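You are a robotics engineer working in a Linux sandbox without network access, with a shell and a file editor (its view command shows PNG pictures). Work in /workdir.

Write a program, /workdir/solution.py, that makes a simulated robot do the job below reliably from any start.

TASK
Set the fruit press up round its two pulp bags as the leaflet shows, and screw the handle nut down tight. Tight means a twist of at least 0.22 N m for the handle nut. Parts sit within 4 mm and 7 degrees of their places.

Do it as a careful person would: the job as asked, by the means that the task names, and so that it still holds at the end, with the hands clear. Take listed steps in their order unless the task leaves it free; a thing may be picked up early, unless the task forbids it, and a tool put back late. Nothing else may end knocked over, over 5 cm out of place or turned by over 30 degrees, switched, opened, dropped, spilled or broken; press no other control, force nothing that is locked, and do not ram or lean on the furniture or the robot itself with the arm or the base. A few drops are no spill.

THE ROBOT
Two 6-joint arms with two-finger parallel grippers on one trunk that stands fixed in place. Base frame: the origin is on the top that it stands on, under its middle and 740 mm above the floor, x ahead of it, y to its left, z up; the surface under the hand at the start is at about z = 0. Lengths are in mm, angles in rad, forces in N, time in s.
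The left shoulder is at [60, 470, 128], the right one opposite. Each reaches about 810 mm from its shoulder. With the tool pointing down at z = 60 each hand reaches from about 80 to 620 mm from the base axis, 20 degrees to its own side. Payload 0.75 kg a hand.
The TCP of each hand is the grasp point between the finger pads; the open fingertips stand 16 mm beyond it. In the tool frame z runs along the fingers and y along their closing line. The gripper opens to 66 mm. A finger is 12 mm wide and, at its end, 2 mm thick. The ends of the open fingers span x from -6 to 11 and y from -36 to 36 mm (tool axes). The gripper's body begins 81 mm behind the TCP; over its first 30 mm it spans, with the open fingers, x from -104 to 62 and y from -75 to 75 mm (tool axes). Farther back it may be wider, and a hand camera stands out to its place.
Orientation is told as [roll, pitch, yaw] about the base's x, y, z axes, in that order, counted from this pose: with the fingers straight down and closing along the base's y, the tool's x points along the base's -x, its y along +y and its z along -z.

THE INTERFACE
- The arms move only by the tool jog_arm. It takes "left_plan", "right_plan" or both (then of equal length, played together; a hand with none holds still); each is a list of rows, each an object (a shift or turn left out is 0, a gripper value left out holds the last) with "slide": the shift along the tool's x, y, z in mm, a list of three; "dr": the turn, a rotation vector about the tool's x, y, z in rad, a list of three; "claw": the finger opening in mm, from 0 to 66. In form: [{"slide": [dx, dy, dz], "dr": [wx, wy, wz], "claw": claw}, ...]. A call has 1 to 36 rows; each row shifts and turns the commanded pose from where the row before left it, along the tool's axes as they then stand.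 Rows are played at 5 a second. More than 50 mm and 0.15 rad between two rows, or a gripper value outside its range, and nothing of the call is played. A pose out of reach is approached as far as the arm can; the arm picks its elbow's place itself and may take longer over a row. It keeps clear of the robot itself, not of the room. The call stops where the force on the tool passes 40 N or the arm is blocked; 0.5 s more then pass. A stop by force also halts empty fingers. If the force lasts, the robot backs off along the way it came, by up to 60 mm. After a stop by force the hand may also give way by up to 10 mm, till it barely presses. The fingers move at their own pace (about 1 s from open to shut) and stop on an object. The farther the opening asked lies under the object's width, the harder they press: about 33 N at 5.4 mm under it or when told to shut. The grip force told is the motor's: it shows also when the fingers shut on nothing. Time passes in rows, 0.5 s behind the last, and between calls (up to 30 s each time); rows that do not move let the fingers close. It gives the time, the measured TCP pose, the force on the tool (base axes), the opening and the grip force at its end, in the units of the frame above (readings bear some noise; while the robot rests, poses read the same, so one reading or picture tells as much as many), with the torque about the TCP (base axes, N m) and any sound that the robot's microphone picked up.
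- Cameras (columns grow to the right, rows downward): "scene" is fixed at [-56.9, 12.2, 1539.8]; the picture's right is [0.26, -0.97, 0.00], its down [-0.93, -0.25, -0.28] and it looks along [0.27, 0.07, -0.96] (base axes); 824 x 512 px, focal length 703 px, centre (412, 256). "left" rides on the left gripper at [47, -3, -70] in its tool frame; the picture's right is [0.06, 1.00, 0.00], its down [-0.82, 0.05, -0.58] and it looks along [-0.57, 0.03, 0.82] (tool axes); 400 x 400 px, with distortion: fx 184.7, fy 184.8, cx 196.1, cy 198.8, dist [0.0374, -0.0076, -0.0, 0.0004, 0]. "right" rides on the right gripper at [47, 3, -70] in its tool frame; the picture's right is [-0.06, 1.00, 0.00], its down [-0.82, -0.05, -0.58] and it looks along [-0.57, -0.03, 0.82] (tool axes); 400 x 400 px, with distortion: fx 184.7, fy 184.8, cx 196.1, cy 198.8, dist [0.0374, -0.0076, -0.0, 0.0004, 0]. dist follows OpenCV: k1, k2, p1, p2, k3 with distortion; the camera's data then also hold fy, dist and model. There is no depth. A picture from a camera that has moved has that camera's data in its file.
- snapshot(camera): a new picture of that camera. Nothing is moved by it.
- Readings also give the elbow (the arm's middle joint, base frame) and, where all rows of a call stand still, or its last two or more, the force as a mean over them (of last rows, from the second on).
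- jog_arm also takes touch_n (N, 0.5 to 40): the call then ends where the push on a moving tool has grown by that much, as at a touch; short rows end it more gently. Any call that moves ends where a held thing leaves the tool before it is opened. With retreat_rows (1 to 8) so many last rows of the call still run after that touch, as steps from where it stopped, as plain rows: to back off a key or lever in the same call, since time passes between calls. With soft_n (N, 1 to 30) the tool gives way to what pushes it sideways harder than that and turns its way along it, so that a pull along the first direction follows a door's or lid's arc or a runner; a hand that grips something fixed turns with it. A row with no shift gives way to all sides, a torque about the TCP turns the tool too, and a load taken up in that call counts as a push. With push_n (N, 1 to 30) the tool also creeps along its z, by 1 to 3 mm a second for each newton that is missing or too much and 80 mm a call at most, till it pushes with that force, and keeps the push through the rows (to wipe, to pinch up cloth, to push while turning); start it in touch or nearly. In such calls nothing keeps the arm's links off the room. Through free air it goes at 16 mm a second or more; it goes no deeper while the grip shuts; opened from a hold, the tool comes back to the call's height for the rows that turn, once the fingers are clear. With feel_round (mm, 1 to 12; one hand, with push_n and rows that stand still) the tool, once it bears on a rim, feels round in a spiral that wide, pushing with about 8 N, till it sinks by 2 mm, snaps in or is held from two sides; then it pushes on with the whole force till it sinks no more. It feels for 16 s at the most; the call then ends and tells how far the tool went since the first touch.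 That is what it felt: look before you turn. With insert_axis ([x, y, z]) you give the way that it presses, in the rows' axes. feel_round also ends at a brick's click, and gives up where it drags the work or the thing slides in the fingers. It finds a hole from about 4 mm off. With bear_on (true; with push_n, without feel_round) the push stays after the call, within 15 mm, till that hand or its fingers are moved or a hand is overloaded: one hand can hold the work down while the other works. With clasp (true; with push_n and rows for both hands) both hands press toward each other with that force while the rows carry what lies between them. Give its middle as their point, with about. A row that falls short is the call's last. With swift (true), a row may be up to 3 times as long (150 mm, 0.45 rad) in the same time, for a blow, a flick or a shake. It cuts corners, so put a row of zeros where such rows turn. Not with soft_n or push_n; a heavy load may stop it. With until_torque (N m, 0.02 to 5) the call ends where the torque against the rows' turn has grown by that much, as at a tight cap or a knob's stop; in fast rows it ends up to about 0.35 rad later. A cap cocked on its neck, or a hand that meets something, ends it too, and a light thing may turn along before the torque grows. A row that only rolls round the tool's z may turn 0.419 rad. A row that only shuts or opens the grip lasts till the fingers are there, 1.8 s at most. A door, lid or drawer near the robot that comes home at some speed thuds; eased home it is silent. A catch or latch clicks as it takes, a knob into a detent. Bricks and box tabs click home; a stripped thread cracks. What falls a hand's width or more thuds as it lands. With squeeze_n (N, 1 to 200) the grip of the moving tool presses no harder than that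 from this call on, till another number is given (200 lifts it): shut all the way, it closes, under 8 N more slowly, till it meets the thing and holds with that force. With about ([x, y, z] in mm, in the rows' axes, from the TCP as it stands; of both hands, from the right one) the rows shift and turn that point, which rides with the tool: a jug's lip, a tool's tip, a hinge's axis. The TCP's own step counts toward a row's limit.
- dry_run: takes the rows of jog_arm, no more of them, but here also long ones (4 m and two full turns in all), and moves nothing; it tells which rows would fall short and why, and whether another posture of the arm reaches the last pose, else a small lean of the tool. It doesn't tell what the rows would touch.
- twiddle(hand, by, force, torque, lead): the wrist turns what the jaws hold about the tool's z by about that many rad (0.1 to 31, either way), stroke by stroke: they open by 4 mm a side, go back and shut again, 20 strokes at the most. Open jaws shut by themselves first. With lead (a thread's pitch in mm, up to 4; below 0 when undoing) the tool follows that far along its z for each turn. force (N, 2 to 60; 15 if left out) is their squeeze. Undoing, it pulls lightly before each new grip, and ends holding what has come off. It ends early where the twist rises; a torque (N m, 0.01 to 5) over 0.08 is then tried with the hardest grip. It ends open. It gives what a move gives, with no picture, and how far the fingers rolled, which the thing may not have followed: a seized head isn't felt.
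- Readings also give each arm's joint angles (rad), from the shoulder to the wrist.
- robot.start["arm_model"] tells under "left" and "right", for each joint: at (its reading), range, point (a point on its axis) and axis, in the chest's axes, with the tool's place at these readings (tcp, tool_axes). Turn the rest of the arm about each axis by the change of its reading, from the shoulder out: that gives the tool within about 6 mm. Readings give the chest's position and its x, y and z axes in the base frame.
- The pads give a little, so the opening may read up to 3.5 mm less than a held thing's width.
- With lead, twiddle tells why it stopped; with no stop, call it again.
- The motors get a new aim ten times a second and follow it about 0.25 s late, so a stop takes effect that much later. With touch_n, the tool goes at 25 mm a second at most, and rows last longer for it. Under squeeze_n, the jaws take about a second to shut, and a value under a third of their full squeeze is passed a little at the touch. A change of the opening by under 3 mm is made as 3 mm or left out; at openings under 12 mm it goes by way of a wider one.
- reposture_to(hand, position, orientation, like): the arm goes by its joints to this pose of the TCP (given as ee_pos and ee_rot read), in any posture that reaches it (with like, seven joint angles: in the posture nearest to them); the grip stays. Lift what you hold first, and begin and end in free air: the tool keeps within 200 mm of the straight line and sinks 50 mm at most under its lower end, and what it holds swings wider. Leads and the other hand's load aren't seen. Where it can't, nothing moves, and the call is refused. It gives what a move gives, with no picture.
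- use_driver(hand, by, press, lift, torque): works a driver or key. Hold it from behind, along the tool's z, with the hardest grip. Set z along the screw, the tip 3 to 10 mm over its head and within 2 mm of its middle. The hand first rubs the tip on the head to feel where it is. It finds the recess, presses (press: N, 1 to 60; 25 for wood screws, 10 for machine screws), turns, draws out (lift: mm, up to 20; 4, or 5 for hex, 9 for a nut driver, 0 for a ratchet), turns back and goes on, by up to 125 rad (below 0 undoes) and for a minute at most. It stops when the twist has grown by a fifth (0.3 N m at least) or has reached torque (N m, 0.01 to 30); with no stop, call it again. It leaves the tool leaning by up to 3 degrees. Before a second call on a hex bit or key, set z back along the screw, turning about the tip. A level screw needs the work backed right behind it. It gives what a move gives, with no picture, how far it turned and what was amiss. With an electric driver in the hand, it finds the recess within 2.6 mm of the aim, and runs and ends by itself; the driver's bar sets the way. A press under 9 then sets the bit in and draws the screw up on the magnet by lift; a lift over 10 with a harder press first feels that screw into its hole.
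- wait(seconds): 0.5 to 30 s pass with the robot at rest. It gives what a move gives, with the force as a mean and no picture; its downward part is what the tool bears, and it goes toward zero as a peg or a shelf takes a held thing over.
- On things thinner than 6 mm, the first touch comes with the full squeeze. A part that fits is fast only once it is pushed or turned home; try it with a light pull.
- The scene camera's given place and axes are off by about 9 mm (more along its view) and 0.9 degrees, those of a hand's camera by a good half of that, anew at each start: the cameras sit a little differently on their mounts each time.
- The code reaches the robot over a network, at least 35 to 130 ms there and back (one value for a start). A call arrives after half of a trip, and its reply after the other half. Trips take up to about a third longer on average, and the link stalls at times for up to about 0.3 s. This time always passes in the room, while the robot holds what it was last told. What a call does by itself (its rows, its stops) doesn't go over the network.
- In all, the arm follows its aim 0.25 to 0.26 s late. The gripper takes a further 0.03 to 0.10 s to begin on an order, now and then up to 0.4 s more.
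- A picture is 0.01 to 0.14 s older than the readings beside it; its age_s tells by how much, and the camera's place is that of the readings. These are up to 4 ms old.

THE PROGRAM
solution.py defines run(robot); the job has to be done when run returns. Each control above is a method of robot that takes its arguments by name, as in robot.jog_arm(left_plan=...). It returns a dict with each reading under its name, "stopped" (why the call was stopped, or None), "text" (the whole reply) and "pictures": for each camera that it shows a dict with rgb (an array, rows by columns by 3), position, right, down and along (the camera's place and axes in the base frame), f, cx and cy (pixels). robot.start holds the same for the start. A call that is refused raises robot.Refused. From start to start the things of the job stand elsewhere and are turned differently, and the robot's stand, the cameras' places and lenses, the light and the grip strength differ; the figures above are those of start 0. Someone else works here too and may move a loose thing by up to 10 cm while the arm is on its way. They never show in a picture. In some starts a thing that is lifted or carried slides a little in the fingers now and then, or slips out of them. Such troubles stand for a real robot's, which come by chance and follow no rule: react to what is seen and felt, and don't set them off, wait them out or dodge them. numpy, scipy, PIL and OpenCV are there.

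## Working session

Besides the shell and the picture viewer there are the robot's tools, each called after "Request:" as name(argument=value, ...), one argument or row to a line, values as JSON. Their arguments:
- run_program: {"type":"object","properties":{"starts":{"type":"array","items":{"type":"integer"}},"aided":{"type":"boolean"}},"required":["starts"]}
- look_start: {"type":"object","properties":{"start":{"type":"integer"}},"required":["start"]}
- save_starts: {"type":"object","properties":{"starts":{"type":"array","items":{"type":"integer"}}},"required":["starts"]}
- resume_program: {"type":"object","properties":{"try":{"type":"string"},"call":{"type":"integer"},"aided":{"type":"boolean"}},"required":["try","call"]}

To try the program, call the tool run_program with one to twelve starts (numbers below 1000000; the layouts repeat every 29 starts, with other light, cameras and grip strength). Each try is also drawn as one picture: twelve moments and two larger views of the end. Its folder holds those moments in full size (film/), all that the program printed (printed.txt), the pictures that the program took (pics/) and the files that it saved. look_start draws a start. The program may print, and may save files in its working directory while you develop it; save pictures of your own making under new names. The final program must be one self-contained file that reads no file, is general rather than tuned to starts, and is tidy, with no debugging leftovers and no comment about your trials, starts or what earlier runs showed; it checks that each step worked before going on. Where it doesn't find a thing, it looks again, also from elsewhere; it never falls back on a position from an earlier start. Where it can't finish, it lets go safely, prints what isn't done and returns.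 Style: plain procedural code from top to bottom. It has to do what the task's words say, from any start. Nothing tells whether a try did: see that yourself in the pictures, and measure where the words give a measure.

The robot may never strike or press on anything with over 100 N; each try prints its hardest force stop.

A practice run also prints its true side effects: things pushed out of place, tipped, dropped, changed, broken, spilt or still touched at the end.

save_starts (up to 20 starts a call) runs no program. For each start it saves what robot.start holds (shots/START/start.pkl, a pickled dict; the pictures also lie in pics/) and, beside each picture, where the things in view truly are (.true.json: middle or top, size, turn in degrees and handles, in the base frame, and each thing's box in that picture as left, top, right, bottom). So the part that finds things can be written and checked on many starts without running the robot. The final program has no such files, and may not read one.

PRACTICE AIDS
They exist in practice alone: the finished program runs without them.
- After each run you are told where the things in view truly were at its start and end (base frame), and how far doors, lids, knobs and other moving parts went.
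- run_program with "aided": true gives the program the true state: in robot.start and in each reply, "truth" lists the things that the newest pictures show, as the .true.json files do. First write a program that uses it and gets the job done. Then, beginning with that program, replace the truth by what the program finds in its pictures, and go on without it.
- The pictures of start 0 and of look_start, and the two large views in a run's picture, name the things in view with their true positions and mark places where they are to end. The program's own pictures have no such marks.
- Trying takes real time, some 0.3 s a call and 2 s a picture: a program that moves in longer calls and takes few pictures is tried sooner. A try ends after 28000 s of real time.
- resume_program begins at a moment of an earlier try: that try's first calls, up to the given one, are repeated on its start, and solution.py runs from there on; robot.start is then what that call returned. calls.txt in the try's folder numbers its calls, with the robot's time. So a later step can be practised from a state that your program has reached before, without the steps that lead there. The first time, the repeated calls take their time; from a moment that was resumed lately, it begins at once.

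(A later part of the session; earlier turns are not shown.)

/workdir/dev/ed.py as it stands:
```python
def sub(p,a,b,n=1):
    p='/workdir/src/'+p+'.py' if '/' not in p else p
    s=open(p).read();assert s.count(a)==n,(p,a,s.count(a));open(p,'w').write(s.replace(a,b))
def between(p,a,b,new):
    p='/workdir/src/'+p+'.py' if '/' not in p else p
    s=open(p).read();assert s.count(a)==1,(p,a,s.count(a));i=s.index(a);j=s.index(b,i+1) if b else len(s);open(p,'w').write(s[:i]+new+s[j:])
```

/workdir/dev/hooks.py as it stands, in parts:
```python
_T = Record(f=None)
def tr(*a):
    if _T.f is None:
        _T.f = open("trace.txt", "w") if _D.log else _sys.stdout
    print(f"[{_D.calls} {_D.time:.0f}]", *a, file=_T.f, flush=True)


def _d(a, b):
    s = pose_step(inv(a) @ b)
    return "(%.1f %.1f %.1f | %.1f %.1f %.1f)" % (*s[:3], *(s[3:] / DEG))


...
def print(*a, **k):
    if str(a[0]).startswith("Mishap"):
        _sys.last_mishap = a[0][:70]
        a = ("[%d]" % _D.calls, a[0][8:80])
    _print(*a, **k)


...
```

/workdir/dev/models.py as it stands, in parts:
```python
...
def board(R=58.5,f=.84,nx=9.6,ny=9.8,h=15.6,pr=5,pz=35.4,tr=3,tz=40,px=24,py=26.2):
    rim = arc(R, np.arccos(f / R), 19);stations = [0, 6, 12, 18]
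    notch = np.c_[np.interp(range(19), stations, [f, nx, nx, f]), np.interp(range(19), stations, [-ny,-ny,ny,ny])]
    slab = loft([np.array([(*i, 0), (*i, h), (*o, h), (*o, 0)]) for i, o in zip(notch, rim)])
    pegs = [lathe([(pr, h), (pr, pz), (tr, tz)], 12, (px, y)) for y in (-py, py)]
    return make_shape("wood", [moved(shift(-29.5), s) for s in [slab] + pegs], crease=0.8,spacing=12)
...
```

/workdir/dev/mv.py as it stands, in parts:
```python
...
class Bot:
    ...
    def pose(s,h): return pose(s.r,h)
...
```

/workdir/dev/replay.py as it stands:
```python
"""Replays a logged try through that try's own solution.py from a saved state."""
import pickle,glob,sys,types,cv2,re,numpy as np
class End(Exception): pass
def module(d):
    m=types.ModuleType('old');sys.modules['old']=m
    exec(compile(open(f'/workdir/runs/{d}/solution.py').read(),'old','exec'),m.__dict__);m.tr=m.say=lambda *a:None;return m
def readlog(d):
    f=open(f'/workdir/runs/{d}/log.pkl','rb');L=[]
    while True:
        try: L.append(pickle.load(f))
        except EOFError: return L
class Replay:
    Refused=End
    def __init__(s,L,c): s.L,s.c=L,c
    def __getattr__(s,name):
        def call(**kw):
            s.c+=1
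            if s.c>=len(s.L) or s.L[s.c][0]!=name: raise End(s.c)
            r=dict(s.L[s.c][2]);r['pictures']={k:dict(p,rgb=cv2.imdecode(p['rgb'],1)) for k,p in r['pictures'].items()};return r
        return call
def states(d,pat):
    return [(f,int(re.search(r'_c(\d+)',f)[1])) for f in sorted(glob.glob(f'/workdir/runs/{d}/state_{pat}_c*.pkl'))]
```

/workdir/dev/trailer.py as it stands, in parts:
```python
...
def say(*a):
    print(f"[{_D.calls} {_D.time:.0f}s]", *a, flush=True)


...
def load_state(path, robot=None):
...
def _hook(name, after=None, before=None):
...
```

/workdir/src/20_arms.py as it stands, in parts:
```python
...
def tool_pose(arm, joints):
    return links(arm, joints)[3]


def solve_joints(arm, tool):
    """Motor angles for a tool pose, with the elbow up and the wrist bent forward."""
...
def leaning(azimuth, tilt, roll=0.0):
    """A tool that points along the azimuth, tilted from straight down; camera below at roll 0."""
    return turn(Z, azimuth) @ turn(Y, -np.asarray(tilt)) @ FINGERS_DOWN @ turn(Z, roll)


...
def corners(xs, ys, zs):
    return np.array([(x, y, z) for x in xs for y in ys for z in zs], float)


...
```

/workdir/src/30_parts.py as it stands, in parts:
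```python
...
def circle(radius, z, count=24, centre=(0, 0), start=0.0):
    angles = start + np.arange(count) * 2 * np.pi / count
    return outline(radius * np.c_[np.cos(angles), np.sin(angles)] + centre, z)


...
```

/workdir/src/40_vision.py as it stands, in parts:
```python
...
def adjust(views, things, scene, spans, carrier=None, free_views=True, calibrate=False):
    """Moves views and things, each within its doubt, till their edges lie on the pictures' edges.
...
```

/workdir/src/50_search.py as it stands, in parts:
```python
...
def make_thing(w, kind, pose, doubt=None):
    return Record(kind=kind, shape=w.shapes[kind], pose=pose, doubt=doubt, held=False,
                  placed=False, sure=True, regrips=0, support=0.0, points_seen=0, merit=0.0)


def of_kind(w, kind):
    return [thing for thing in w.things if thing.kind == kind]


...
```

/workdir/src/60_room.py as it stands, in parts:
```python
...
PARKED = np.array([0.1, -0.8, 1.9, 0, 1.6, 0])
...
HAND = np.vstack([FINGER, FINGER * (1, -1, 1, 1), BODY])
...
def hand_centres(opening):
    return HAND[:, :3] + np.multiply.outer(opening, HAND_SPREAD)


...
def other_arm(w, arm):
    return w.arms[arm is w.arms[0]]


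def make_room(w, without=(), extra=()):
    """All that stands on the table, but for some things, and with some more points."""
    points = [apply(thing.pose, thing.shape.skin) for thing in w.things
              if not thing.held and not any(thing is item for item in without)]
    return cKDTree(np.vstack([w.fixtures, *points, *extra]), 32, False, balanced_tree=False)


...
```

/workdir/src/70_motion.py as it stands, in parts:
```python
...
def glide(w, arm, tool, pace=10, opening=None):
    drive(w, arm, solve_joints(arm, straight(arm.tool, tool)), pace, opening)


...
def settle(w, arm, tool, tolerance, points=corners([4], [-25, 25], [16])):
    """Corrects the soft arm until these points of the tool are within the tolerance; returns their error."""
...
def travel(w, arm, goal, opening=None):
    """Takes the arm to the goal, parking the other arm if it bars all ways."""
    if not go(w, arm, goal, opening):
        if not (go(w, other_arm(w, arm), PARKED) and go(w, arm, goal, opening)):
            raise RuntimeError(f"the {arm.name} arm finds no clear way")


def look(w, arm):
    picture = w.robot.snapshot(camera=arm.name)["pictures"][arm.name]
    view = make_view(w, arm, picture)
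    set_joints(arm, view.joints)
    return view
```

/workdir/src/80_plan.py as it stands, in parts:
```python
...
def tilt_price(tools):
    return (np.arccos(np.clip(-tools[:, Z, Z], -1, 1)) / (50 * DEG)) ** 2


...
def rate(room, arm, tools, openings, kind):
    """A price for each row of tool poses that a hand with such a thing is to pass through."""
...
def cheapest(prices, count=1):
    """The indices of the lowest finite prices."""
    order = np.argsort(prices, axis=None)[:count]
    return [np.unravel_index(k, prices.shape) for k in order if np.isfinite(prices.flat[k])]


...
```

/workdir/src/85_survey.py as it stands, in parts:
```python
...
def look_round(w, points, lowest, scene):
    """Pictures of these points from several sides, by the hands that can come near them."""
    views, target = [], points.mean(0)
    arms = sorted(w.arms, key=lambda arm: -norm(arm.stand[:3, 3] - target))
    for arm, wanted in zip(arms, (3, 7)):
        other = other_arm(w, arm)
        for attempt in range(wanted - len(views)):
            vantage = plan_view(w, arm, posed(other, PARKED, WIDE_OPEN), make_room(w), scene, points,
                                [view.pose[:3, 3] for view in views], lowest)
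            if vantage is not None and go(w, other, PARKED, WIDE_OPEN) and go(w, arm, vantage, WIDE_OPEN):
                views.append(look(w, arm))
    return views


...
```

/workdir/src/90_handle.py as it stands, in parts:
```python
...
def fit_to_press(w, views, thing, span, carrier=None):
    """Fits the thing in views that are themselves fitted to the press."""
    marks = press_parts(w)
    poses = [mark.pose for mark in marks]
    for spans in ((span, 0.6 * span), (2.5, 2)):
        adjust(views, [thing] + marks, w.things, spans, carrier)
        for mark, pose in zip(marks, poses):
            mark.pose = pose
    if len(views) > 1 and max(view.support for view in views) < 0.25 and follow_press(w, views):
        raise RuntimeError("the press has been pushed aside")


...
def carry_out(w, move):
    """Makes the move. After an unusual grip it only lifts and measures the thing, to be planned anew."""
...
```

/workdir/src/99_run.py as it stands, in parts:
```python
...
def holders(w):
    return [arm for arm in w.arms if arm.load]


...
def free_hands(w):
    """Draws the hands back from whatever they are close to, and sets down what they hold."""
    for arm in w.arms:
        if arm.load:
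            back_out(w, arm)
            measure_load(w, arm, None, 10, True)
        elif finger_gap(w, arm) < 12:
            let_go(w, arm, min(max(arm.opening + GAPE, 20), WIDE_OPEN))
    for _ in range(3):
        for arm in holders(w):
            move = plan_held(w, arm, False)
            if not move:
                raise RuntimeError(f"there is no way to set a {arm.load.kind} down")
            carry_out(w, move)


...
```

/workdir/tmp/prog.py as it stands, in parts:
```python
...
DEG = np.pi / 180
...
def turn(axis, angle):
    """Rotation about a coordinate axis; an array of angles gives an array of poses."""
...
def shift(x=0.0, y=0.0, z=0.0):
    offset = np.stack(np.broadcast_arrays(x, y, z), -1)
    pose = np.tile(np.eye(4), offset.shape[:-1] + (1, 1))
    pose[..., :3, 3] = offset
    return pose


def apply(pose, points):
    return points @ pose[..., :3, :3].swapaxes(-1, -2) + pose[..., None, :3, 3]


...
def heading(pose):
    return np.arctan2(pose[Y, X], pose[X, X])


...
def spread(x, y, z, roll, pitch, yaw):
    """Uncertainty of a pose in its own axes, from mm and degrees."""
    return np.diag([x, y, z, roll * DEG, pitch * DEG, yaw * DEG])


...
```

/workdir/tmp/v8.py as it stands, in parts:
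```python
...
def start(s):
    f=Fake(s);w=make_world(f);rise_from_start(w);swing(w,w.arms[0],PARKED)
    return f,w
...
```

```bash
cd /workdir; sed -n 420,570p src/80_plan.py; cat src/60_room.py | sed -n 1,125p
```

```text
        if move:
            return move
    return None


def plan_held(w, arm, to_press):
    """A move for the thing that the arm holds; if there is no better one, it is laid down as it lay."""
    thing, hold, width = arm.load, inv(arm.grip)[None], np.array([arm.held_width + 2])
    grips = grip_set(hold, hold, width, np.minimum(width + GAPE, WIDE_OPEN), np.zeros(1))
    firsts = np.array([[0 if item is arm else np.inf] for item in w.arms])
    stance = arm.stance @ shift(*-thing.shape.middle)
    stance = shift(z=-apply(stance, thing.shape.skin)[:, Z].min()) @ stance
    return (plan_with(w, thing, grips, firsts, to_press)
            or move_to_table(w, thing, grips, firsts, None, stance))


def plan_standing(w, things):
    """A move for one of these standing things of a kind: into the press, or to a new grip; or None."""
    kind = things[0].kind
    places, usual = free_places(w, kind), w.grips[kind]
    picks = [pick_prices(w, thing, usual) for thing in things]
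    room = make_room(w, [thing for thing in things if kind != "stave"])
    puts = [put_prices(w, room, kind, place, usual) for place in places]
    direct = np.array([[(pick + put).min() for put in puts] for pick in picks])
    indirect = np.array([[pick.min() + (put + usual.prices).min() + 5 + 10 * thing.regrips for put in puts]
                         for thing, pick in zip(things, picks)])
    pairs = list(zip(*linear_sum_assignment(np.minimum(np.minimum(direct, indirect), 100))))
    moves = [(direct[i, j], move_to_press(w, things[i], usual, places[j], picks[i] + puts[j]))
             for i, j in pairs if direct[i, j] <= indirect[i, j] and np.isfinite(direct[i, j])]
    if moves:
        return min(moves, key=lambda item: item[0] - item[1].width / 10)[1]
    for i, j in sorted(pairs, key=lambda pair: indirect[pair]):
        move = move_to_table(w, things[i], usual, picks[i], puts[j].min(0) + usual.prices)
        if move:
            return move
    return None


def with_things(w, things):
    return Record(**{**vars(w), "things": things})


def plan_fetch(w):
    """A move that fetches a later part which the growing press would put out of reach, or None."""
    for thing in loose_things(w):
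        if next_kind(w) not in ("bag", "stave") or thing.kind in ("bag", "stave") or thing.regrips > 1:
            continue
        earlier, usual = list(STEPS)[:list(STEPS).index(thing.kind)], w.grips[thing.kind]
        coming = [make_thing(w, part, place[0]) for part in earlier for place in free_places(w, part)]
        staying = [item for item in w.things if item.placed or item.kind not in earlier]
        later = pick_prices(with_things(w, staying + coming), thing, usual).min()
        if later < 13:
            continue
        now, crowded, move = pick_prices(w, thing, usual), with_things(w, w.things + coming), None
        if now.min() < later - 4:
            move = move_to_table(crowded, thing, usual, now, onward_prices(w, thing))
        elif np.isinf(later):
            move = plan_awkward(w, thing)
        if move:
            return move
    return None


def plan_move(w):
    """The next move: for what is in a hand, else for what has fallen, else for the leaflet's next part."""
    for arm in w.arms:
        if arm.load:
            return plan_held(w, arm, True)
    due = [thing for thing in loose_things(w) if thing.kind == next_kind(w)]
    fallen = [thing for thing in loose_things(w) if not standing(thing.pose)]
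    ready = [thing for thing in due if standing(thing.pose)]
    for thing in sorted(fallen, key=lambda thing: -middle_of(thing)[Z]):
        move = plan_awkward(w, thing)
        if move:
            return move
    move = plan_fetch(w) or ready and plan_standing(w, ready)
    for thing in sorted(ready, key=lambda thing: thing.regrips):
        move = move or plan_awkward(w, thing)
    return move or None


# ---------------------------------------------------------------- choosing where to look from

def holder_postures(move):
    """The postures that the working arm passes through as it picks the thing up and puts it down."""
    tools = [[move.arm.tool] if move.thing.held else pick_tools(move.thing.pose, move.grip, move.lift)]
    if move.goal == "hand":
        return solve_joints(move.arm, np.vstack(tools + [[move.seat @ move.hold]]))
    return solve_joints(move.arm, np.vstack(tools + [put_tools(move.stations, move.hold)]))


def cameras_on(arm, target, distances, tilts):
    """Postures from which the arm's camera has the target in its picture, above the fingers."""
    azimuth, tilt, roll, distance = np.array([(a * DEG, t * DEG, r * DEG, d) for a in range(0, 360, 20)
                                              for t in tilts for r in (0, 90, 180, 270)
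                                              for d in distances]).T
    joints = reach(arm, shift(*target) @ leaning(azimuth, tilt, roll)
                   @ shift(*(np.outer((0.26, 0, -0.97), distance) - arm.mount[:3, 3:])))
    return joints[strain(joints) < 2.5]


def visible_share(w, arms, points, scene):
    """How many of the points the first arm's camera would see, with the arms standing so."""
    view = Record(arm=arms[0], lens=arms[0].lens,
                  pose=tool_pose(arms[0], arms[0].joints) @ arms[0].mount)
    view.near = robot_depth(Record(arms=arms), view, (400, 400))
    points = apply(inv(view.pose), points)
    return (in_sight(view, points)[1] & ~hidden(view, points, scene)).mean()


def posed(arm, joints, opening):
    return Record(**{**vars(arm), "joints": joints, "opening": opening})


def plan_view(w, arm, other, room, scene, points, taken, lowest=0):
    """A posture from which the arm's camera sees the points well, and not from the places taken."""
    target = points.mean(0)
    joints = np.vstack([arm.joints, cameras_on(arm, target, (170, 220, 280, 350), (25, 42, 58, 72))])
    tools = tool_pose(arm, joints)
    rays = target - (tools @ arm.mount)[:, :3, 3]
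    squash = (1, 1, 0.5)
    cosines = unit(rays * squash) @ unit((target - np.reshape(taken, (-1, 3))) * squash).T
    sameness = np.where(cosines < 0.97, np.abs(cosines) ** (2 * len(taken)), np.inf).sum(1)
    gaps = clearance(room, arm, joints, WIDE_OPEN, far=45)
    open_air = (gaps > 20) & (tools[:, Z, 3] > lowest) & (tools[:, X, 3] > 70)
    prices = (strain(joints) + norm(rays, axis=1) / 90 + 2.5 * sameness
              + np.where(open_air, (45 - gaps) / 20, np.inf)
              + np.sqrt(norm((joints - arm.joints) * JOINT_LEVERS, axis=1) / 700))
    best, choice = np.inf, None
    for (k,) in cheapest(prices, 60):
        if prices[k] < best:
            share = visible_share(w, [posed(arm, joints[k], WIDE_OPEN), other], points, scene)
            if prices[k] + 7 * (1 - share) < best and share > 0.1:
                best, choice = prices[k] + 7 * (1 - share), joints[k]
    return choice


def plan_watch(w, move):
    """A posture from which the free hand's camera sees the thing arrive, from another side."""
    skin = some_points(move.thing.shape, np.eye(4))
    postures = holder_postures(move)
    holder = posed(move.arm, solve_joints(move.arm, move.stations[1] @ move.hold), move.width)
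    room = make_room(w, extra=[arm_skin(holder, postures, move.opening), apply(move.thing.pose, skin),
                               *apply(move.stations, skin)])
    return plan_view(w, other_arm(w, move.arm), holder, room,
                     [thing for thing in w.things if thing is not move.thing],
                     apply(move.stations[[0, 1, 1]], skin).reshape(-1, 3),
                     [(tool_pose(holder, holder.joints) @ holder.mount)[:3, 3]])


# ---------------------------------------------------------------- keeping clear

BACK_WALL, SIDE_WALLS, FAR, CARRY = 795.0, 800.0, 60.0, 42.0
PARKED = np.array([0.1, -0.8, 1.9, 0, 1.6, 0])
JOINT_LEVERS = np.array([500, 450, 350, 140, 200, 110.0])


def box_balls(sides, cell):
    """Balls (x, y, z, radius) that fill a box."""
    counts = [max(1, round((high - low) / cell)) for low, high in sides]
    centres = corners(*[np.linspace(*side, 2 * n + 1)[1::2] for side, n in zip(sides, counts)])
    return np.c_[centres, np.full(len(centres), 0.5 * norm(np.ptp(sides, axis=1) / counts))]


def finger_balls():
    balls = []
    for z in (14.5, 11.5, 8, 3.5, -2, -9, -17, -27, -39, -53, -68):
        low, high, inner, outer = finger_section(z)
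        radius = (outer - inner) / 2 + 0.6
        balls += [(x, (inner + outer) / 2, z, radius)
                  for x in np.linspace(low + 0.8 * radius, high - 0.8 * radius, 3)]
    return np.array(balls)


FINGER = finger_balls()
BODY = np.vstack([box_balls(sides, 26) for sides in HAND_BOXES])
HAND = np.vstack([FINGER, FINGER * (1, -1, 1, 1), BODY])
HAND_SPREAD = np.outer(np.repeat([0.5, -0.5, 0], [len(FINGER), len(FINGER), len(BODY)]), (0, 1, 0))
FORE_BALLS = np.array([(x, 0, 0, 42) for x in range(0, 331, 30)], float)
UPPER_BALLS = np.array([(max(0, z - 240), 0, z, 52) for z in range(180, 301, 40)], float)
RADII = np.r_[HAND[:, 3], FORE_BALLS[:, 3], UPPER_BALLS[:, 3]]


def hand_centres(opening):
    return HAND[:, :3] + np.multiply.outer(opening, HAND_SPREAD)


def ball_centres(arm, joints, opening):
    upper, fore, _, tool = links(arm, joints)
    return np.concatenate([apply(tool, hand_centres(opening)), apply(fore, FORE_BALLS[:, :3]),
                           apply(upper, UPPER_BALLS[:, :3])], -2)


def ball_skin(centres, radii):
    directions = unit(np.delete(corners(*[(-1, 0, 1)] * 3), 13, 0))
    return (centres[..., None, :] + radii[:, None, None] * directions).reshape(-1, 3)


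def arm_skin(arm, joints, opening):
    """Points all over the arm in one posture or several."""
    return ball_skin(ball_centres(arm, joints, opening), RADII)


def fixtures():
    """Points all over the arms' pedestals and the camera post between them."""
    solids = [lathe([(55, 0), (55, 50), (30, 60), (30, 700)])]
    solids += [lathe([(108, 0), (108, 30), (98, 35), (98, 165)], centre=(60, y)) for y in (470, -470)]
    return np.vstack([skin_points(vertices[faces], 6) for vertices, faces in solids])


def other_arm(w, arm):
    return w.arms[arm is w.arms[0]]


def make_room(w, without=(), extra=()):
    """All that stands on the table, but for some things, and with some more points."""
    points = [apply(thing.pose, thing.shape.skin) for thing in w.things
              if not thing.held and not any(thing is item for item in without)]
    return cKDTree(np.vstack([w.fixtures, *points, *extra]), 32, False, balanced_tree=False)


def room_round(w, arm):
    """The room as this arm finds it, with the other arm in it."""
    other = other_arm(w, arm)
    extra = [arm_skin(other, other.joints, other.opening)]
    if other.load:
        extra.append(apply(other.load.pose, other.load.shape.skin))
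    return make_room(w, extra=extra)


def ball_gaps(room, centres, radii, far):
    """How far each ball is from the room, the table and the walls, up to far."""
    gaps = np.empty(centres.shape[:-1])
    for group in (radii < 13, (radii >= 13) & (radii < 35), radii >= 35):
        if group.any():
            gaps[..., group] = room.query(centres[..., group, :], eps=0.03,
                                          distance_upper_bound=far + radii[group].max())[0]
    planes = np.minimum(BACK_WALL - centres[..., X], SIDE_WALLS - abs(centres[..., Y]))
    return np.minimum(np.minimum(gaps, np.minimum(planes, centres[..., Z] + 2.5)) - radii, far)


def clearance(room, arm, joints, opening, load=None, far=FAR):
    """The least gap between the arm, with a load given by points in its tool's frame, and all else."""
    centres = ball_centres(arm, joints, opening)
    gaps = ball_gaps(room, centres, RADII, far).min(-1)
    bulky = np.flatnonzero((HAND[:, 3] > 10) & (HAND[:, Z] > -130))[::2]
    points, radii = centres[..., bulky, :], RADII[bulky]
    if load is not None:
        carried, size = apply(tool_pose(arm, joints), load), np.full(len(load), 3.0)
        gaps = np.minimum(gaps, ball_gaps(room, carried, size, far).min(-1))
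        points, radii = np.concatenate([points, carried[..., ::4, :]], -2), np.r_[radii, size[::4]]
    limbs = np.r_[len(HAND):len(HAND) + 9:2, len(RADII) - len(UPPER_BALLS):len(RADII)]
    own = norm(points[..., None, :] - centres[..., None, limbs, :], axis=-1)
    return np.minimum(gaps, 2 * (own - radii[:, None] - RADII[limbs] + 8).min((-1, -2)))


def finger_gap(w, arm):
    count = 2 * len(FINGER)
    centres = apply(arm.tool, hand_centres(arm.opening)[:count])
    return ball_gaps(room_round(w, arm), centres, RADII[:count], FAR).min()


def load_points(arm):
    if not arm.load:
        return None
    skin = arm.load.shape.skin
    cells = np.round(skin / 13).astype(int) @ [1 << 24, 1 << 12, 1]
    return apply(arm.grip, skin[np.unique(cells, return_index=True)[1]])


def burden(arm, joints, kind):
    """A price for carrying such a thing far from the shoulder; infinite where that would stall."""
    torque = shoulder_load(arm, joints, MASSES.get(kind, 0))
```

```bash
cd /workdir; cat dev/build.py; cat dev/trailer.py 2>/dev/null || ls dev; sed -n 1,81p src/10_geometry.py | grep -A4 "^def \(leaning\|spread\|corners\|heading\)"
```

```text
import glob,sys,os
def source(dev=False,extra=''):
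    s=''.join(open(f).read() for f in sorted(glob.glob('/workdir/src/*.py'))).rstrip()+'\n'
    if dev:
        hooks=open('/workdir/dev/hooks.py').read() if os.path.exists('/workdir/dev/hooks.py') else ''
        s+=open('/workdir/dev/trailer.py').read().replace('#HOOKS',hooks+extra)
    return s
def load():
    import types
    m=types.ModuleType('prog');sys.modules['prog']=m
    src=source(True);fn='/workdir/tmp/prog_%d.py'%(hash(src)%1)
    open(fn,'w').write(src);exec(compile(src,fn,'exec'),m.__dict__);return m
if __name__=='__main__':
    a=sys.argv[1:]
    open('/workdir/solution.py','w').write(source(a[:1]!=['final'],open(a[0]).read() if a and a[0]!='final' else ''))


# ================================================================ DEV ONLY
import pickle as _pk, time as _tm, os as _os, traceback as _tb, sys as _sys
np.set_printoptions(precision=2, suppress=True, linewidth=220)
_D = Record(calls=0, time=0.0, cpu0=_tm.process_time(), log=None, n=0)


def say(*a):
    print(f"[{_D.calls} {_D.time:.0f}s]", *a, flush=True)


class _Proxy:
    def __init__(s, robot):
        s.r, s.start, s.Refused = robot, robot.start, getattr(robot, "Refused", Exception)
        s.put("start", {}, robot.start)

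    def put(s, name, kw, reply):
        _D.time = reply.get("time", _D.time)
        if _D.log is None:
            return
        r = dict(reply)
        r["pictures"] = {c: dict(p, rgb=cv2.imencode(".png", np.asarray(p["rgb"], np.uint8))[1])
                         for c, p in (r.get("pictures") or {}).items()}
        _pk.dump((name, kw, r), _D.log); _D.log.flush()

    def __getattr__(s, name):
        def call(**kw):
            reply = getattr(s.r, name)(**kw)
            _D.calls += 1
            s.put(name, kw, reply)
            return reply
        return call


class _Pickler(_pk.Pickler):
    def persistent_id(s, o):
        return next((k for k, v in s.shapes.items() if v is o), None) if isinstance(o, Record) else None


def save_state(w, tag):
    if _D.log is not None:
        with open(f"state_{tag}.pkl", "wb") as f:
            p = _Pickler(f)
            p.shapes = w.shapes
            p.dump({k: v for k, v in vars(w).items() if k not in ("robot", "shapes", "grips", "fixtures")})


def load_state(path, robot=None):
    if not hasattr(_D, "shapes"):
        _D.shapes = {k: e.make() for k, e in KINDS.items()}
        _D.grips, _D.fixtures = {k: usual_grips(k, _D.shapes[k]) for k in GRIPS}, fixtures()
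    u = _pk.Unpickler(open(path, "rb") if isinstance(path, str) else __import__("io").BytesIO(path))
    u.persistent_load = _D.shapes.get
    w = Record(**{"attempt": None, "last_spot": None, "surveys": 1, "move": None, **u.load()}, robot=robot, fixtures=_D.fixtures, shapes=_D.shapes, grips=_D.grips)
    for t in w.things + ([w.move.thing] if w.move else []):
        t.shape, t.sure = w.shapes[t.kind], getattr(t, "sure", True)
    for a in w.arms:
        a.failures = getattr(a, "failures", [])
    return w


def _hook(name, after=None, before=None):
    if name not in globals():
        return
    f = globals()[name]

    def g(*a, **k):
        if before:
            before(*a, **k)
        r = f(*a, **k)
        if after:
            after(r, *a, **k)
        return r
    globals()[name] = g


_hook("map_table", lambda r, w, v: say("map", len(w.things), "cpu %.0f" % (_tm.process_time() - _D.cpu0),
      " ".join("%s %.2f" % (t.kind[:2], t.merit) for t in w.things if t.merit < 0.4)))
#HOOKS
_run = run


def run(robot, record=True):
    _D.log = open("log.pkl", "wb") if record else None
    try:
        _run(_Proxy(robot))
    except Exception:
        say("CRASH", _tb.format_exc()[-600:])
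    say("END cpu %.0f" % (_tm.process_time() - _D.cpu0), "MB", __import__("resource").getrusage(0).ru_maxrss // 1024)
def heading(pose):
    return np.arctan2(pose[Y, X], pose[X, X])


def wrap(angle):
--
def spread(x, y, z, roll, pitch, yaw):
    """Uncertainty of a pose in its own axes, from mm and degrees."""
    return np.diag([x, y, z, roll * DEG, pitch * DEG, yaw * DEG])
```

```bash
cd /workdir; cp -r src tmp/src_bak8; cat dev/hooks.py | head -80; grep -n "fit_to_press\|look_round" src/*.py; grep -n -A6 "^def leaning\|^def make_thing\|^def finger_section" src/*.py
```

```text
_T = Record(f=None)


def tr(*a):
    if _T.f is None:
        _T.f = open("trace.txt", "w") if _D.log else _sys.stdout
    print(f"[{_D.calls} {_D.time:.0f}]", *a, file=_T.f, flush=True)


def _d(a, b):
    s = pose_step(inv(a) @ b)
    return "(%.1f %.1f %.1f | %.1f %.1f %.1f)" % (*s[:3], *(s[3:] / DEG))


def _p(t):
    return "%s %.2f at %s up %s" % (t.kind, t.merit, middle_of(t).round(), t.pose[2, :3].round(2)) if t else None


def _plan0(w):
    _D.n += 1
    save_state(w, "%02d_%s_c%d" % (_D.n, next_kind(w), _D.calls))


def _plan1(w, m):
    tr("==== MOVE", _D.n, m.thing.kind, m.arm.name, m.goal, "usual" if m.usual else "held" if m.arm.load else "AWKWARD slant %.0f" % min(norm(pose_step(inv(m.grip) @ f @ m.hold)[3:]) / DEG for f in flips(m.thing.shape)),
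       "tilt %.0f/%.0f w %.0f" % (np.arccos(-(m.thing.pose @ m.grip)[2, 2]) / DEG, np.arccos(-(m.seat @ m.hold)[2, 2]) / DEG, m.width), "from", middle_of(m.thing).round(), "to", m.seat[:3, 3].round(),
       "lift", m.lift[:3, 3].round(), "cpu %.0f" % (_tm.process_time() - _D.cpu0))


_hook("plan_move", None, _plan0)
_hook("carry_out", None, _plan1)
_hook("locate", lambda r, w, a, t: tr("locate", _d(_T.p, t.pose), "merit %.2f" % t.merit),
      lambda w, a, t: setattr(_T, "p", t.pose))
_hook("fit_to_press", lambda r, w, v, t, s, c=None: tr("fit" if c else "CHECK", _d(_T.p, t.pose), "sup %.2f n %d" % (t.support, t.points_seen),
      "views", *["%.2f/%d" % (x.support, x.points_seen) + _d(tool_pose(x.arm, x.joints) @ x.arm.mount, x.pose) for x in v]),
      lambda w, v, t, s, c=None: setattr(_T, "p", t.pose))
_hook("check_seat", lambda r, w, m: tr("seated", _d(m.seat, m.thing.pose)))
_hook("settle", lambda r, w, a, tool, *p: tr("settle %d calls" % (_D.calls - _T.c), "%.1f" % r),
      lambda *a: setattr(_T, "c", _D.calls))
_hook("glide", lambda r, w, a, tool, *p: tr("   glide %.0f" % norm((_T.g - tool)[:3, 3]), "err", ((a.tool @ inv(tool) @ _T.f0(a, tool)) - _T.f0(a, tool))[:3, 3].round(1), "F", a.force, "Tz %.2f" % a.torque[2]),
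      lambda w, a, *p: setattr(_T, "g", a.tool))
_T.f0 = lambda a, tool: tool @ a.grip if a.load else tool
_hook("set_fingers", lambda r, w, a, o, **k: tr("fingers", a.name, o, "->", a.opening))
_hook("go", lambda r, w, a, g, *o: tr("travel", r, a.name, "err %.1f" % norm((a.tool - tool_pose(a, g))[:3, 3])))
_hook("find_route", lambda r, *a: tr("   route", None if r is None else "%d pts mingap %.0f" % (len(r[1]), r[1].min())))
_hook("lower", lambda r, w, a, seat, *p: tr("lower", r, _d(seat, a.load.pose)))
_hook("jiggle", lambda r, w, a: tr("jiggle z", a.load.pose[2, 3].round(1)))

_hook("work_on", None, lambda w, s: (tr("RECOVER", s, _sys.last_mishap), save_state(w, "rec_c%d" % _D.calls)))
_sys.last_mishap = None
_print = print


def print(*a, **k):
    if str(a[0]).startswith("Mishap"):
        _sys.last_mishap = a[0][:70]
        a = ("[%d]" % _D.calls, a[0][8:80])
    _print(*a, **k)


_hook("screw_down", None, lambda w: (tr("==== SCREW"), save_state(w, "screw_c%d" % _D.calls)))
_hook("grip_hub", lambda r, w, wr, nut: tr("hub h %.1f" % height_over(nut, w.tray), "sup %.2f" % nut.support))
_hook("turn_hub", lambda r, w, wr, *a, **k: tr("stroke", r, "az %.0f" % ((hub_azimuth(w, wr) - wr.azimuths[0]) / DEG), "T", wr.arm.torque, "F", wr.arm.force))
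_hook("tighten", lambda r, w, wr: say("tighten %.2f" % r))
_hook("jog", lambda r, *a, **k: r and tr("STOP", r))
_hook("seek_load", lambda r, w, a, v: tr("seek_load", _d(shift(*PAD_CENTRE), inv(a.tool) @ a.load.pose @ inv(a.grip) @ shift(*PAD_CENTRE))))
_hook("filling", lambda r, v, t, s: _sys._getframe(2).f_code.co_name in ("check_seat", "recheck_placed") and tr("fill %.2f %.1f" % r))
_hook("seek", lambda r, w, v, k, s, *a: tr("SEEK", k, len(v), "views", len(s), "spots:", _p(r), "cpu %.0f" % (_tm.process_time() - _D.cpu0)))
_hook("recheck", lambda r, w, v, t: (not t.sure or not any(t is x for x in w.things)) and tr("RECHECK", _p(t), "doubted" if any(t is x for x in w.things) else "gone"))
_hook("recheck_placed", lambda r, w, v, t: t.placed or tr("UNPLACED", _p(t)))
_hook("look_closely", lambda r, w, t: tr("CLOSELY", r, r and w.things[-1].placed), lambda w, t: save_state(w, "close_c%d" % _D.calls))
_hook("survey", None, lambda w, m: tr("SURVEY missing", missing(w)))
src/85_survey.py:61:def look_round(w, points, lowest, scene):
src/85_survey.py:126:    views = look_round(w, some_points(thing.shape, thing.pose), 60, scene)
src/85_survey.py:160:        views = look_round(w, points_round(spot), 165, w.things)
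src/90_handle.py:89:def fit_to_press(w, views, thing, span, carrier=None):
src/90_handle.py:122:        fit_to_press(w, views, thing, span, views[0])
src/90_handle.py:126:        fit_to_press(w, views, thing, 5, views[0])
src/90_handle.py:208:        fit_to_press(w, views, thing, 5)
src/95_nut.py:52:    fit_to_press(w, [look(w, arm)], nut, 6)
src/20_arms.py:64:def leaning(azimuth, tilt, roll=0.0):
src/20_arms.py-65-    """A tool that points along the azimuth, tilted from straight down; camera below at roll 0."""
src/20_arms.py-66-    return turn(Z, azimuth) @ turn(Y, -np.asarray(tilt)) @ FINGERS_DOWN @ turn(Z, roll)
src/20_arms.py-67-
src/20_arms.py-68-
src/20_arms.py:69:def finger_section(z):
src/20_arms.py-70-    """A finger's extent at this z of the tool: from and to along x, and outward from its pad."""
src/20_arms.py-71-    return [np.interp(z, [-62, -42, -25, -4, 16], values) for values in (
src/20_arms.py-72-        [-31, -23, -15.5, -8, -1], [31, 23, 17.3, 13.1, 9.1], [4, 4, 2, 0, 0],
src/20_arms.py-73-        [27, 27, 19, 10, 1.5])]
src/20_arms.py-74-
src/20_arms.py-75-
--
src/50_search.py:83:def make_thing(w, kind, pose, doubt=None):
src/50_search.py-84-    return Record(kind=kind, shape=w.shapes[kind], pose=pose, doubt=doubt, held=False,
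src/50_search.py-85-                  placed=False, sure=True, regrips=0, support=0.0, points_seen=0, merit=0.0)
src/50_search.py-86-
src/50_search.py-87-
src/50_search.py-88-def of_kind(w, kind):
src/50_search.py-89-    return [thing for thing in w.things if thing.kind == kind]
```

```bash
cd /workdir; python - <<'E'
import sys;sys.path.insert(0,'dev')
from ed import *
sub('90_handle','''def fit_to_press(w, views, thing, span, carrier=None):
    """Fits the thing in views''','''def fit_to_press(w, views, things, span, carrier=None):
    """Fits the things in views''')
sub('90_handle','adjust(views, [thing] + marks, w.things, spans, carrier)','adjust(views, things + marks, w.things, spans, carrier)')
sub('90_handle','fit_to_press(w, views, thing, span, views[0])','fit_to_press(w, views, [thing], span, views[0])')
sub('90_handle','fit_to_press(w, views, thing, 5, views[0])','fit_to_press(w, views, [thing], 5, views[0])')
sub('90_handle','fit_to_press(w, views, thing, 5)\n','fit_to_press(w, views, [thing], 5)\n')
sub('95_nut','fit_to_press(w, [look(w, arm)], nut, 6)','fit_to_press(w, [look(w, arm)], [nut], 6)')
sub('85_survey','def look_round(w, points, lowest, scene):','def look_round(w, points, lowest, scene, count=7):')
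sub('85_survey','zip(arms, (3, 7))','zip(arms, (count // 2, count))')
sub('99_run','''        carry_out(w, move)
    raise RuntimeError("the work does not get on")''','''        if move.thing.kind == "board" and move.goal != "table" and not holders(w):
            straighten_staves(w)
        carry_out(w, move)
    raise RuntimeError("the work does not get on")''')
open('src/92_staves.py','w').write('''

# ---------------------------------------------------------------- keeping the staves upright

FINGERTIP, STAVE_TOP = np.array([4, 0, 16.0]), np.array([-6.5, 0, 120])
# A stave whose top has come this far inward stays so, and bars the way to a board.
TIPPED = 6.0


def as_it_leans(w, views, stave):
    """A copy of a stave in the press, leaning as the views show it."""
    trials = [make_thing(w, "stave", stave.pose @ turn(Y, -lean * DEG), spread(0.4, 0.6, 0.4, 0.6, 1.2, 1))
              for lean in (0, 2.5, 6)]
    for trial in trials:
        adjust(views, [trial], [trial if item is stave else item for item in w.things], (3, 2), None, False)
    return max(trials, key=lambda trial: trial.support)


def push_upright(w, stave, tipped):
    """Reaches into the press with shut fingers, and pushes the top of a tipped stave outward."""
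    azimuth, tilt, roll = corners(range(0, 360, 20), range(0, 51, 10), range(0, 360, 90)).T * DEG
    tips = apply(tipped.pose, STAVE_TOP - [(10, 0, -30), (10, 0, 11)])
    ways = shift(*tips.T) @ (leaning(azimuth, tilt, roll) @ shift(*-FINGERTIP))[:, None]
    room = make_room(w, [stave], [apply(tipped.pose, tipped.shape.skin)])
    prices = [tilt_price(ways[:, 0]) + rate(room, arm, ways, np.zeros(len(ways)), None) for arm in w.arms]
    for side, way in cheapest(np.array(prices)):
        arm, (above, inside) = w.arms[side], ways[way]
        balls = apply(inv(stave.pose) @ inside, hand_centres(0))
        front = (balls[:, X] + HAND[:, 3])[balls[:, Z] < STAVE_TOP[Z]].max()
        push = shift(*stave.pose[:3, X] * (STAVE_TOP[X] - 2 - front))
        travel(w, other_arm(w, arm), PARKED)
        travel(w, arm, solve_joints(arm, above), 0)
        settle(w, arm, above, 2)
        for tool, pace in ((inside, 6), (push @ inside, 3), (inside, 6), (above, 8)):
            glide(w, arm, tool, pace)


def straighten_staves(w):
    """Looks into the press, and stands up the staves that have tipped inward."""
    for _ in range(3):
        views = look_round(w, apply(w.tray, circle(55, 130)), 165, w.things, 4)
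        fit_to_press(w, views, [], 6)
        pairs = [(stave, as_it_leans(w, views, stave)) for stave in of_kind(w, "stave")]
        pairs = [(stave, seen) for stave, seen in pairs
                 if apply(inv(stave.pose) @ seen.pose, STAVE_TOP)[0, X] < STAVE_TOP[X] - TIPPED]
        if not pairs:
            return
        for stave, tipped in pairs:
            push_upright(w, stave, tipped)
''')
s=open('dev/hooks.py').read()
a=s.index('_hook("fit_to_press"');b=s.index('_hook("check_seat"')
s=s[:a]+'''_hook("fit_to_press", lambda r, w, v, t, s, c=None: tr("fit" if c else "CHECK", *[_d(_T.p, x.pose) + " sup %.2f n %d" % (x.support, x.points_seen) for x in t],
      "views", *["%.2f/%d" % (x.support, x.points_seen) + _d(tool_pose(x.arm, x.joints) @ x.arm.mount, x.pose) for x in v]),
      lambda w, v, t, s, c=None: t and setattr(_T, "p", t[0].pose))
_hook("as_it_leans", lambda r, w, v, t: tr("LEAN", round(heading(inv(w.tray) @ t.pose) / DEG / 45) * 45 % 360, "r %.1f" % norm(apply(inv(w.tray) @ r.pose, STAVE_TOP)[0, :2]), "sup %.2f" % r.support))
_hook("push_upright", None, lambda w, s, t: say("PUSH stave", round(heading(inv(w.tray) @ s.pose) / DEG / 45) * 45 % 360))
'''+s[b:]
open('dev/hooks.py','w').write(s)
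E
cat tmp/v8.py; ls tmp/*.py dev/*.py | tr '\n' ' '
```

```text
import sys;sys.path.insert(0,'dev')
from fake import *
import io
prog.locate=lambda w,a,t:None
prog.fit_to_press=lambda w,v,t,*a:setattr(t,'support',1-0.001*(t.kind=='nut' and t.pose[2,3]<236))
prog.seek_load=lambda *a:None
prog.filling=lambda *a:(1,1)
prog.aims_for=lambda a,j:tool_pose(a.told,j);prog.tr=lambda *a:out.append(' '.join(map(str,a)))
tk=prog.take_readings
def take(w,r):
    tk(w,r)
    for n in of_kind(w,'nut'):
        if n.placed and height_over(n,w.tray)<183:
            for a in w.arms:a.torque=np.array([0,0,.5])
prog.take_readings=take
def sf(w,arm,o,**k):
    m=w.move
    jog(w,arm,[{'claw':o or (35 if not next_kind(w) else (m if m.arm is arm else m.onward).width)}])
prog.set_fingers=sf
out=[]
def assemble(w):
    prog.find_again=lambda *a:None
    try: work_on(w,None);return True
    except RuntimeError as e: print('MISHAP',e,*out[-8:],sep='\n');return False
def start(s):
    f=Fake(s);w=make_world(f);rise_from_start(w);swing(w,w.arms[0],PARKED)
    return f,w
def report(s,ok,t,f):
    g=[int(o.split()[-1]) for o in out if 'mingap' in o]
    print(s,ok,'cpu',round(time.time()-t),'sim',round(f.t),'calls',f.n,'pics',f.pics,'noroute',sum('route None' in o for o in out),'travels',len(g),sorted(g)[:10],'strokes',sum('stroke' in o for o in out),flush=True)
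if __name__=='__main__':
  for s in map(int,sys.argv[1:]):
    out.clear();f,w=start(s)
    fs=[x for x in glob.glob('runs/*/state_01_floor*') if int(x.split('/')[1].split('start')[1])%29==s]
    w.things=[make_thing(w,x.kind,x.pose) for x in (load_state(sorted(fs)[-1]).things if fs else pickle.load(open(f'tmp/det{s}.pkl','rb'))[0].things)]
    w.tray=w.things[0].pose@shift(z=49);t=time.time()
    ok=assemble(w);withdraw(w)
    report(s,ok,t,f)
    open(f'tmp/o{s}.txt','w').write('\n'.join(out))
```

```bash
cd /workdir; head -30 tmp/x1.py; echo ------; head -40 tmp/x2.py; echo -----; cat tmp/x3.py | head -50; sed -n 478,490p runs/022_start68/calls.txt | cut -c1-120
```

```text
def nutlook(w, nut, arm):
    nut.doubt = spread(1, 1, 3, 2, 2, 8)
    nut.placed = False
    fit_to_press(w, [look(w, a) for a in w.arms], nut, 6)
    tr("NUT", _d(w.tray, nut.pose), "h %.1f" % height_over(nut, w.tray))

def run(robot):
    w = load_state("/workdir/runs/014_start14/state_25_washer_c1011.pkl", robot)
    take_readings(w, robot.start)
    carry_out(w, plan_move(w, "washer"))
    move = plan_move(w, "nut")
    carry_out(w, move)
    nut = move.thing
    wr = plan_strokes(w, nut); arm = wr.arm; az = wr.azimuths
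    tr("wrench", arm.name, "tilt", np.arccos(-wr.grip[2, 2]) / DEG, az[[0, -1]] / DEG)
    travel(w, arm, solve_joints(arm, hub_tools(w, wr, az[0], height_over(nut, w.tray) + 22)), 46)
    done = False
    for stroke in range(16):
        nutlook(w, nut, arm)
        h = height_over(nut, w.tray)
        tool = hub_tools(w, wr, az[0], h)
        glide(w, arm, tool, 5)
        settle(w, arm, tool, 1.2)
        set_fingers(w, arm, 0, squeeze_n=200)
        a0 = heading(inv(w.tray) @ arm.tool @ inv(wr.grip)); step = 6 if h > 187 else 2
        prev = hub_tools(w, wr, az[0], h)
        for k in range(step, len(az), step):
            tools = hub_tools(w, wr, az[k - step:k + 1], h - PITCH * NOTCH / (2 * np.pi) * np.arange(k - step, k + 1) - np.minimum(np.arange(k - step, k + 1), 3) / 2)
            keep = arm.joints
------

def run(robot):
    w = make_world(robot)
    rise_from_start(w)
    map_table(w, survey(w, swing))
    w.tray = of_kind(w, "base")[0].pose @ shift(z=49)
    seed = int(abs(robot.start["left_ee_pos"][0]) * 10 + abs(robot.start["right_ee_pos"][1]) * 10)
    rng = np.random.default_rng(seed)
    kinds = ["floor", "bag", "stave", "board", "block", "nut", "plate", "bag", "board", "hoop", "washer"]
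    kinds = [kinds[k] for k in rng.permutation(len(kinds))[:6]]
    for n, kind in enumerate(kinds):
        try:
            w.move = None
            things = [t for t in of_kind(w, kind)]
            if not things: continue
            picks = np.array([pick_prices(w, t) + w.grips[kind].prices for t in things])
            c = cheapest(picks)
            if not c: continue
            i, a, g = c[0]
            seat = free_places(w, kind)[0][0]
            move = make_move(w, things[i], a, g, seat, True)
            arm, thing = move.arm, move.thing
            travel(w, other_arm(w, arm), PARKED)
            travel(w, arm, holder_postures(move)[0], move.opening)
            pick(w, move)
            room = room_round(w, arm)
            mode = rng.choice(["flip", "side", "press", "heap"], p=[.35, .3, .15, .2])
            if kind == "stave": mode = rng.choice(["press", "heap"])
            spots = free_spots(thing.shape, np.eye(4), room)[0][::18, :3, 3]
            goal = None
            for trial in range(3000):
                p = spots[rng.integers(len(spots))].copy()
                if mode == "press": p = w.tray[:3, 3] + [*(70 * unit(rng.normal(size=2))), 40]
                if mode == "heap":
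                    o = [t for t in w.things if t.kind in ("rack", "board", "block", "plate", "hoop", "floor") and t is not thing]
                    p = middle_of(o[rng.integers(len(o))]) + [*rng.normal(size=2) * 25, 10]
                ang = {"flip": 180, "side": 90}.get(mode, rng.uniform(0, 60)) + rng.normal() * (10 + trial / 100)
                R = turn(Z, rng.uniform(0, 7)) @ turn(X, ang * DEG) @ turn(Z, rng.uniform(0, 7)) @ shift(*-thing.shape.middle)
                pose = shift(p[0], p[1], p[2] + rng.uniform(15, 60 + trial / 20) - apply(R, thing.shape.skin)[:, Z].min()) @ R
                q = reach(arm, pose @ inv(arm.grip))
-----

class _Done(Exception):
    pass


def plan_fetch(w):
    if all(standing(t.pose) for t in loose_things(w)) and not missing(w):
        raise _Done


def plan_standing(w, t):
    return None


_work = work_on


def work_on(w, spot):
    if w.first:
        w.first = False
        raise RuntimeError("dropped")
    return _work(w, spot)


def run(robot):
    w = make_world(robot)
    rise_from_start(w)
    map_table(w, survey(w, swing))
    seed = int(abs(robot.start["left_ee_pos"][0]) * 10 + abs(robot.start["right_ee_pos"][1]) * 10)
    rng = np.random.default_rng(seed)
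    kinds = ["bag", rng.choice(["nut", "nut", "block"]), "stave", rng.choice(["bag", "board", "plate", "hoop", "washer", "floor"])]
    for n, kind in enumerate(kinds):
        kind = str(kind)
        things = [t for t in of_kind(w, kind) if not t.placed]
        usual = w.grips[kind]
        c = things and cheapest(np.array([pick_prices(w, t, usual) for t in things]))
        if not c: continue
        i, a, g = c[0]
        move = w.move = make_move(w, things[i], usual, a, g, things[i].pose, None, "hand")
        arm, thing = move.arm, move.thing
        try:
            travel(w, other_arm(w, arm), PARKED)
            travel(w, arm, holder_postures(move)[0], move.opening)
            pick(w, move)
            room = room_round(w, arm)
            mode = rng.choice(["flip", "side", "press", "heap"], p=[.3, .5, .1, .1])
            if kind == "stave": mode = rng.choice(["press", "side", "side"])
            spots = free_spots(thing.shape, np.eye(4), room)[0][::18, :3, 3]
            spots = spots[(abs(spots[:, 1]) < 300) & (spots[:, 0] < 520)]
            goal = arm.joints
478 875.8 s jog_arm
479 876.6 s jog_arm
480 878.1 s jog_arm
481 879.3 s jog_arm
482 880.4 s jog_arm
483 882.4 s jog_arm
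484 882.6 s snapshot
485 882.8 s snapshot
486 890.0 s jog_arm
487 897.9 s jog_arm
488 899.1 s jog_arm
489 902.9 s jog_arm
490 903.1 s snapshot
```

```bash
cd /workdir; sed -i 's/^prog.fit_to_press=.*/prog.fit_to_press=lambda w,v,ts,*a:[setattr(t,"support",1-0.001*(t.kind=="nut" and t.pose[2,3]<236)) for t in ts]\nprog.as_it_leans=lambda w,v,t:make_thing(w,"stave",t.pose@turn(Y,-0.1*(np.random.rand()<0.15)))/' tmp/v8.py; cat > tmp/d3.py <<'E'
import sys;sys.path.insert(0,'dev');sys.path.insert(0,'tmp')
from v8 import *
from replay import states
for d in sys.argv[1:]:
    f,w0=start(int(d.split('start')[1])%29 if 0 else 4)
    for fn,c in states(d,'??_board')[:1]:
        w=load_state(fn,f);o=[]
        def tv(w,arm,goal,op=None):
            if goal is not PARKED:
                t=tool_pose(arm,goal);o.append('%s tilt%.0f'%(arm.name[0],np.arccos(-t[2,2])/DEG))
        gl=[]
        prog.travel=tv;prog.settle=lambda *a:0;prog.glide=lambda w,a,t,p:gl.append(t);prog.say=lambda *a:None
        t0=time.time()
        for s in of_kind(w,'stave'):
            n=len(o);gl.clear();prog.push_upright(w,s,make_thing(w,'stave',s.pose@turn(Y,-0.1)))
            if len(o)==n:o.append('NONE')
            else: o[-1]+=' p%.0f'%norm((gl[1]-gl[0])[:3,3])
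        print(d,o,'%.0fs'%(time.time()-t0))
E
timeout 500 python tmp/d3.py $(ls runs | grep ^022)
```

```text
022_start38 ['l tilt40 p14', 'l tilt40 p13', 'l tilt40 p14', 'l tilt30 p11', 'l tilt30 p13', 'r tilt50 p14', 'l tilt40 p14', 'l tilt40 p12'] 0s
022_start51 ['l tilt40 p14', 'r tilt40 p13', 'l tilt40 p14', 'l tilt30 p12', 'l tilt40 p13', 'l tilt40 p12', 'l tilt40 p13', 'l tilt40 p13'] 0s
022_start52 ['l tilt40 p14', 'l tilt30 p13', 'l tilt40 p14', 'l tilt40 p13', 'l tilt40 p14', 'r tilt40 p13', 'l tilt40 p13', 'l tilt40 p14'] 0s
022_start60 ['l tilt40 p14', 'l tilt40 p12', 'l tilt40 p13', 'l tilt40 p13', 'l tilt40 p12', 'r tilt40 p14', 'l tilt30 p12', 'l tilt40 p13'] 0s
022_start63 ['l tilt40 p12', 'l tilt40 p13', 'l tilt40 p14', 'l tilt30 p12', 'l tilt40 p13', 'l tilt40 p13', 'l tilt40 p14', 'l tilt30 p11'] 0s
022_start64 ['r tilt40 p14', 'r tilt30 p13', 'r tilt40 p13', 'r tilt40 p13', 'l tilt40 p13', 'r tilt40 p14', 'r tilt40 p14', 'l tilt50 p14'] 0s
022_start66 ['r tilt40 p13', 'l tilt40 p13', 'l tilt40 p12', 'l tilt40 p14', 'l tilt30 p13', 'l tilt40 p13', 'l tilt40 p14', 'l tilt50 p14'] 0s
022_start68 ['l tilt40 p14', 'r tilt40 p13', 'l tilt30 p13', 'l tilt40 p14', 'l tilt40 p13', 'l tilt40 p12', 'l tilt40 p13', 'l tilt40 p14'] 0s
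022_start70 ['l tilt40 p12', 'l tilt40 p14', 'l tilt40 p13', 'l tilt30 p12', 'l tilt40 p14', 'l tilt40 p13', 'l tilt40 p13', 'l tilt30 p12'] 0s
022_start71 ['l tilt40 p14', 'l tilt40 p13', 'l tilt40 p13', 'l tilt40 p14', 'l tilt30 p11', 'r tilt50 p14', 'l tilt30 p12', 'r tilt50 p14'] 0s
022_start75 ['r tilt30 p13', 'r tilt40 p14', 'l tilt40 p14', 'r tilt40 p13', 'r tilt40 p12', 'l tilt40 p13', 'l tilt40 p14', 'r tilt50 p14'] 0s
022_start79 ['r tilt40 p14', 'r tilt40 p13', 'r tilt40 p13', 'r tilt40 p14', 'r tilt40 p13', 'l tilt50 p14', 'r tilt30 p12', 'r tilt40 p13'] 0s
```

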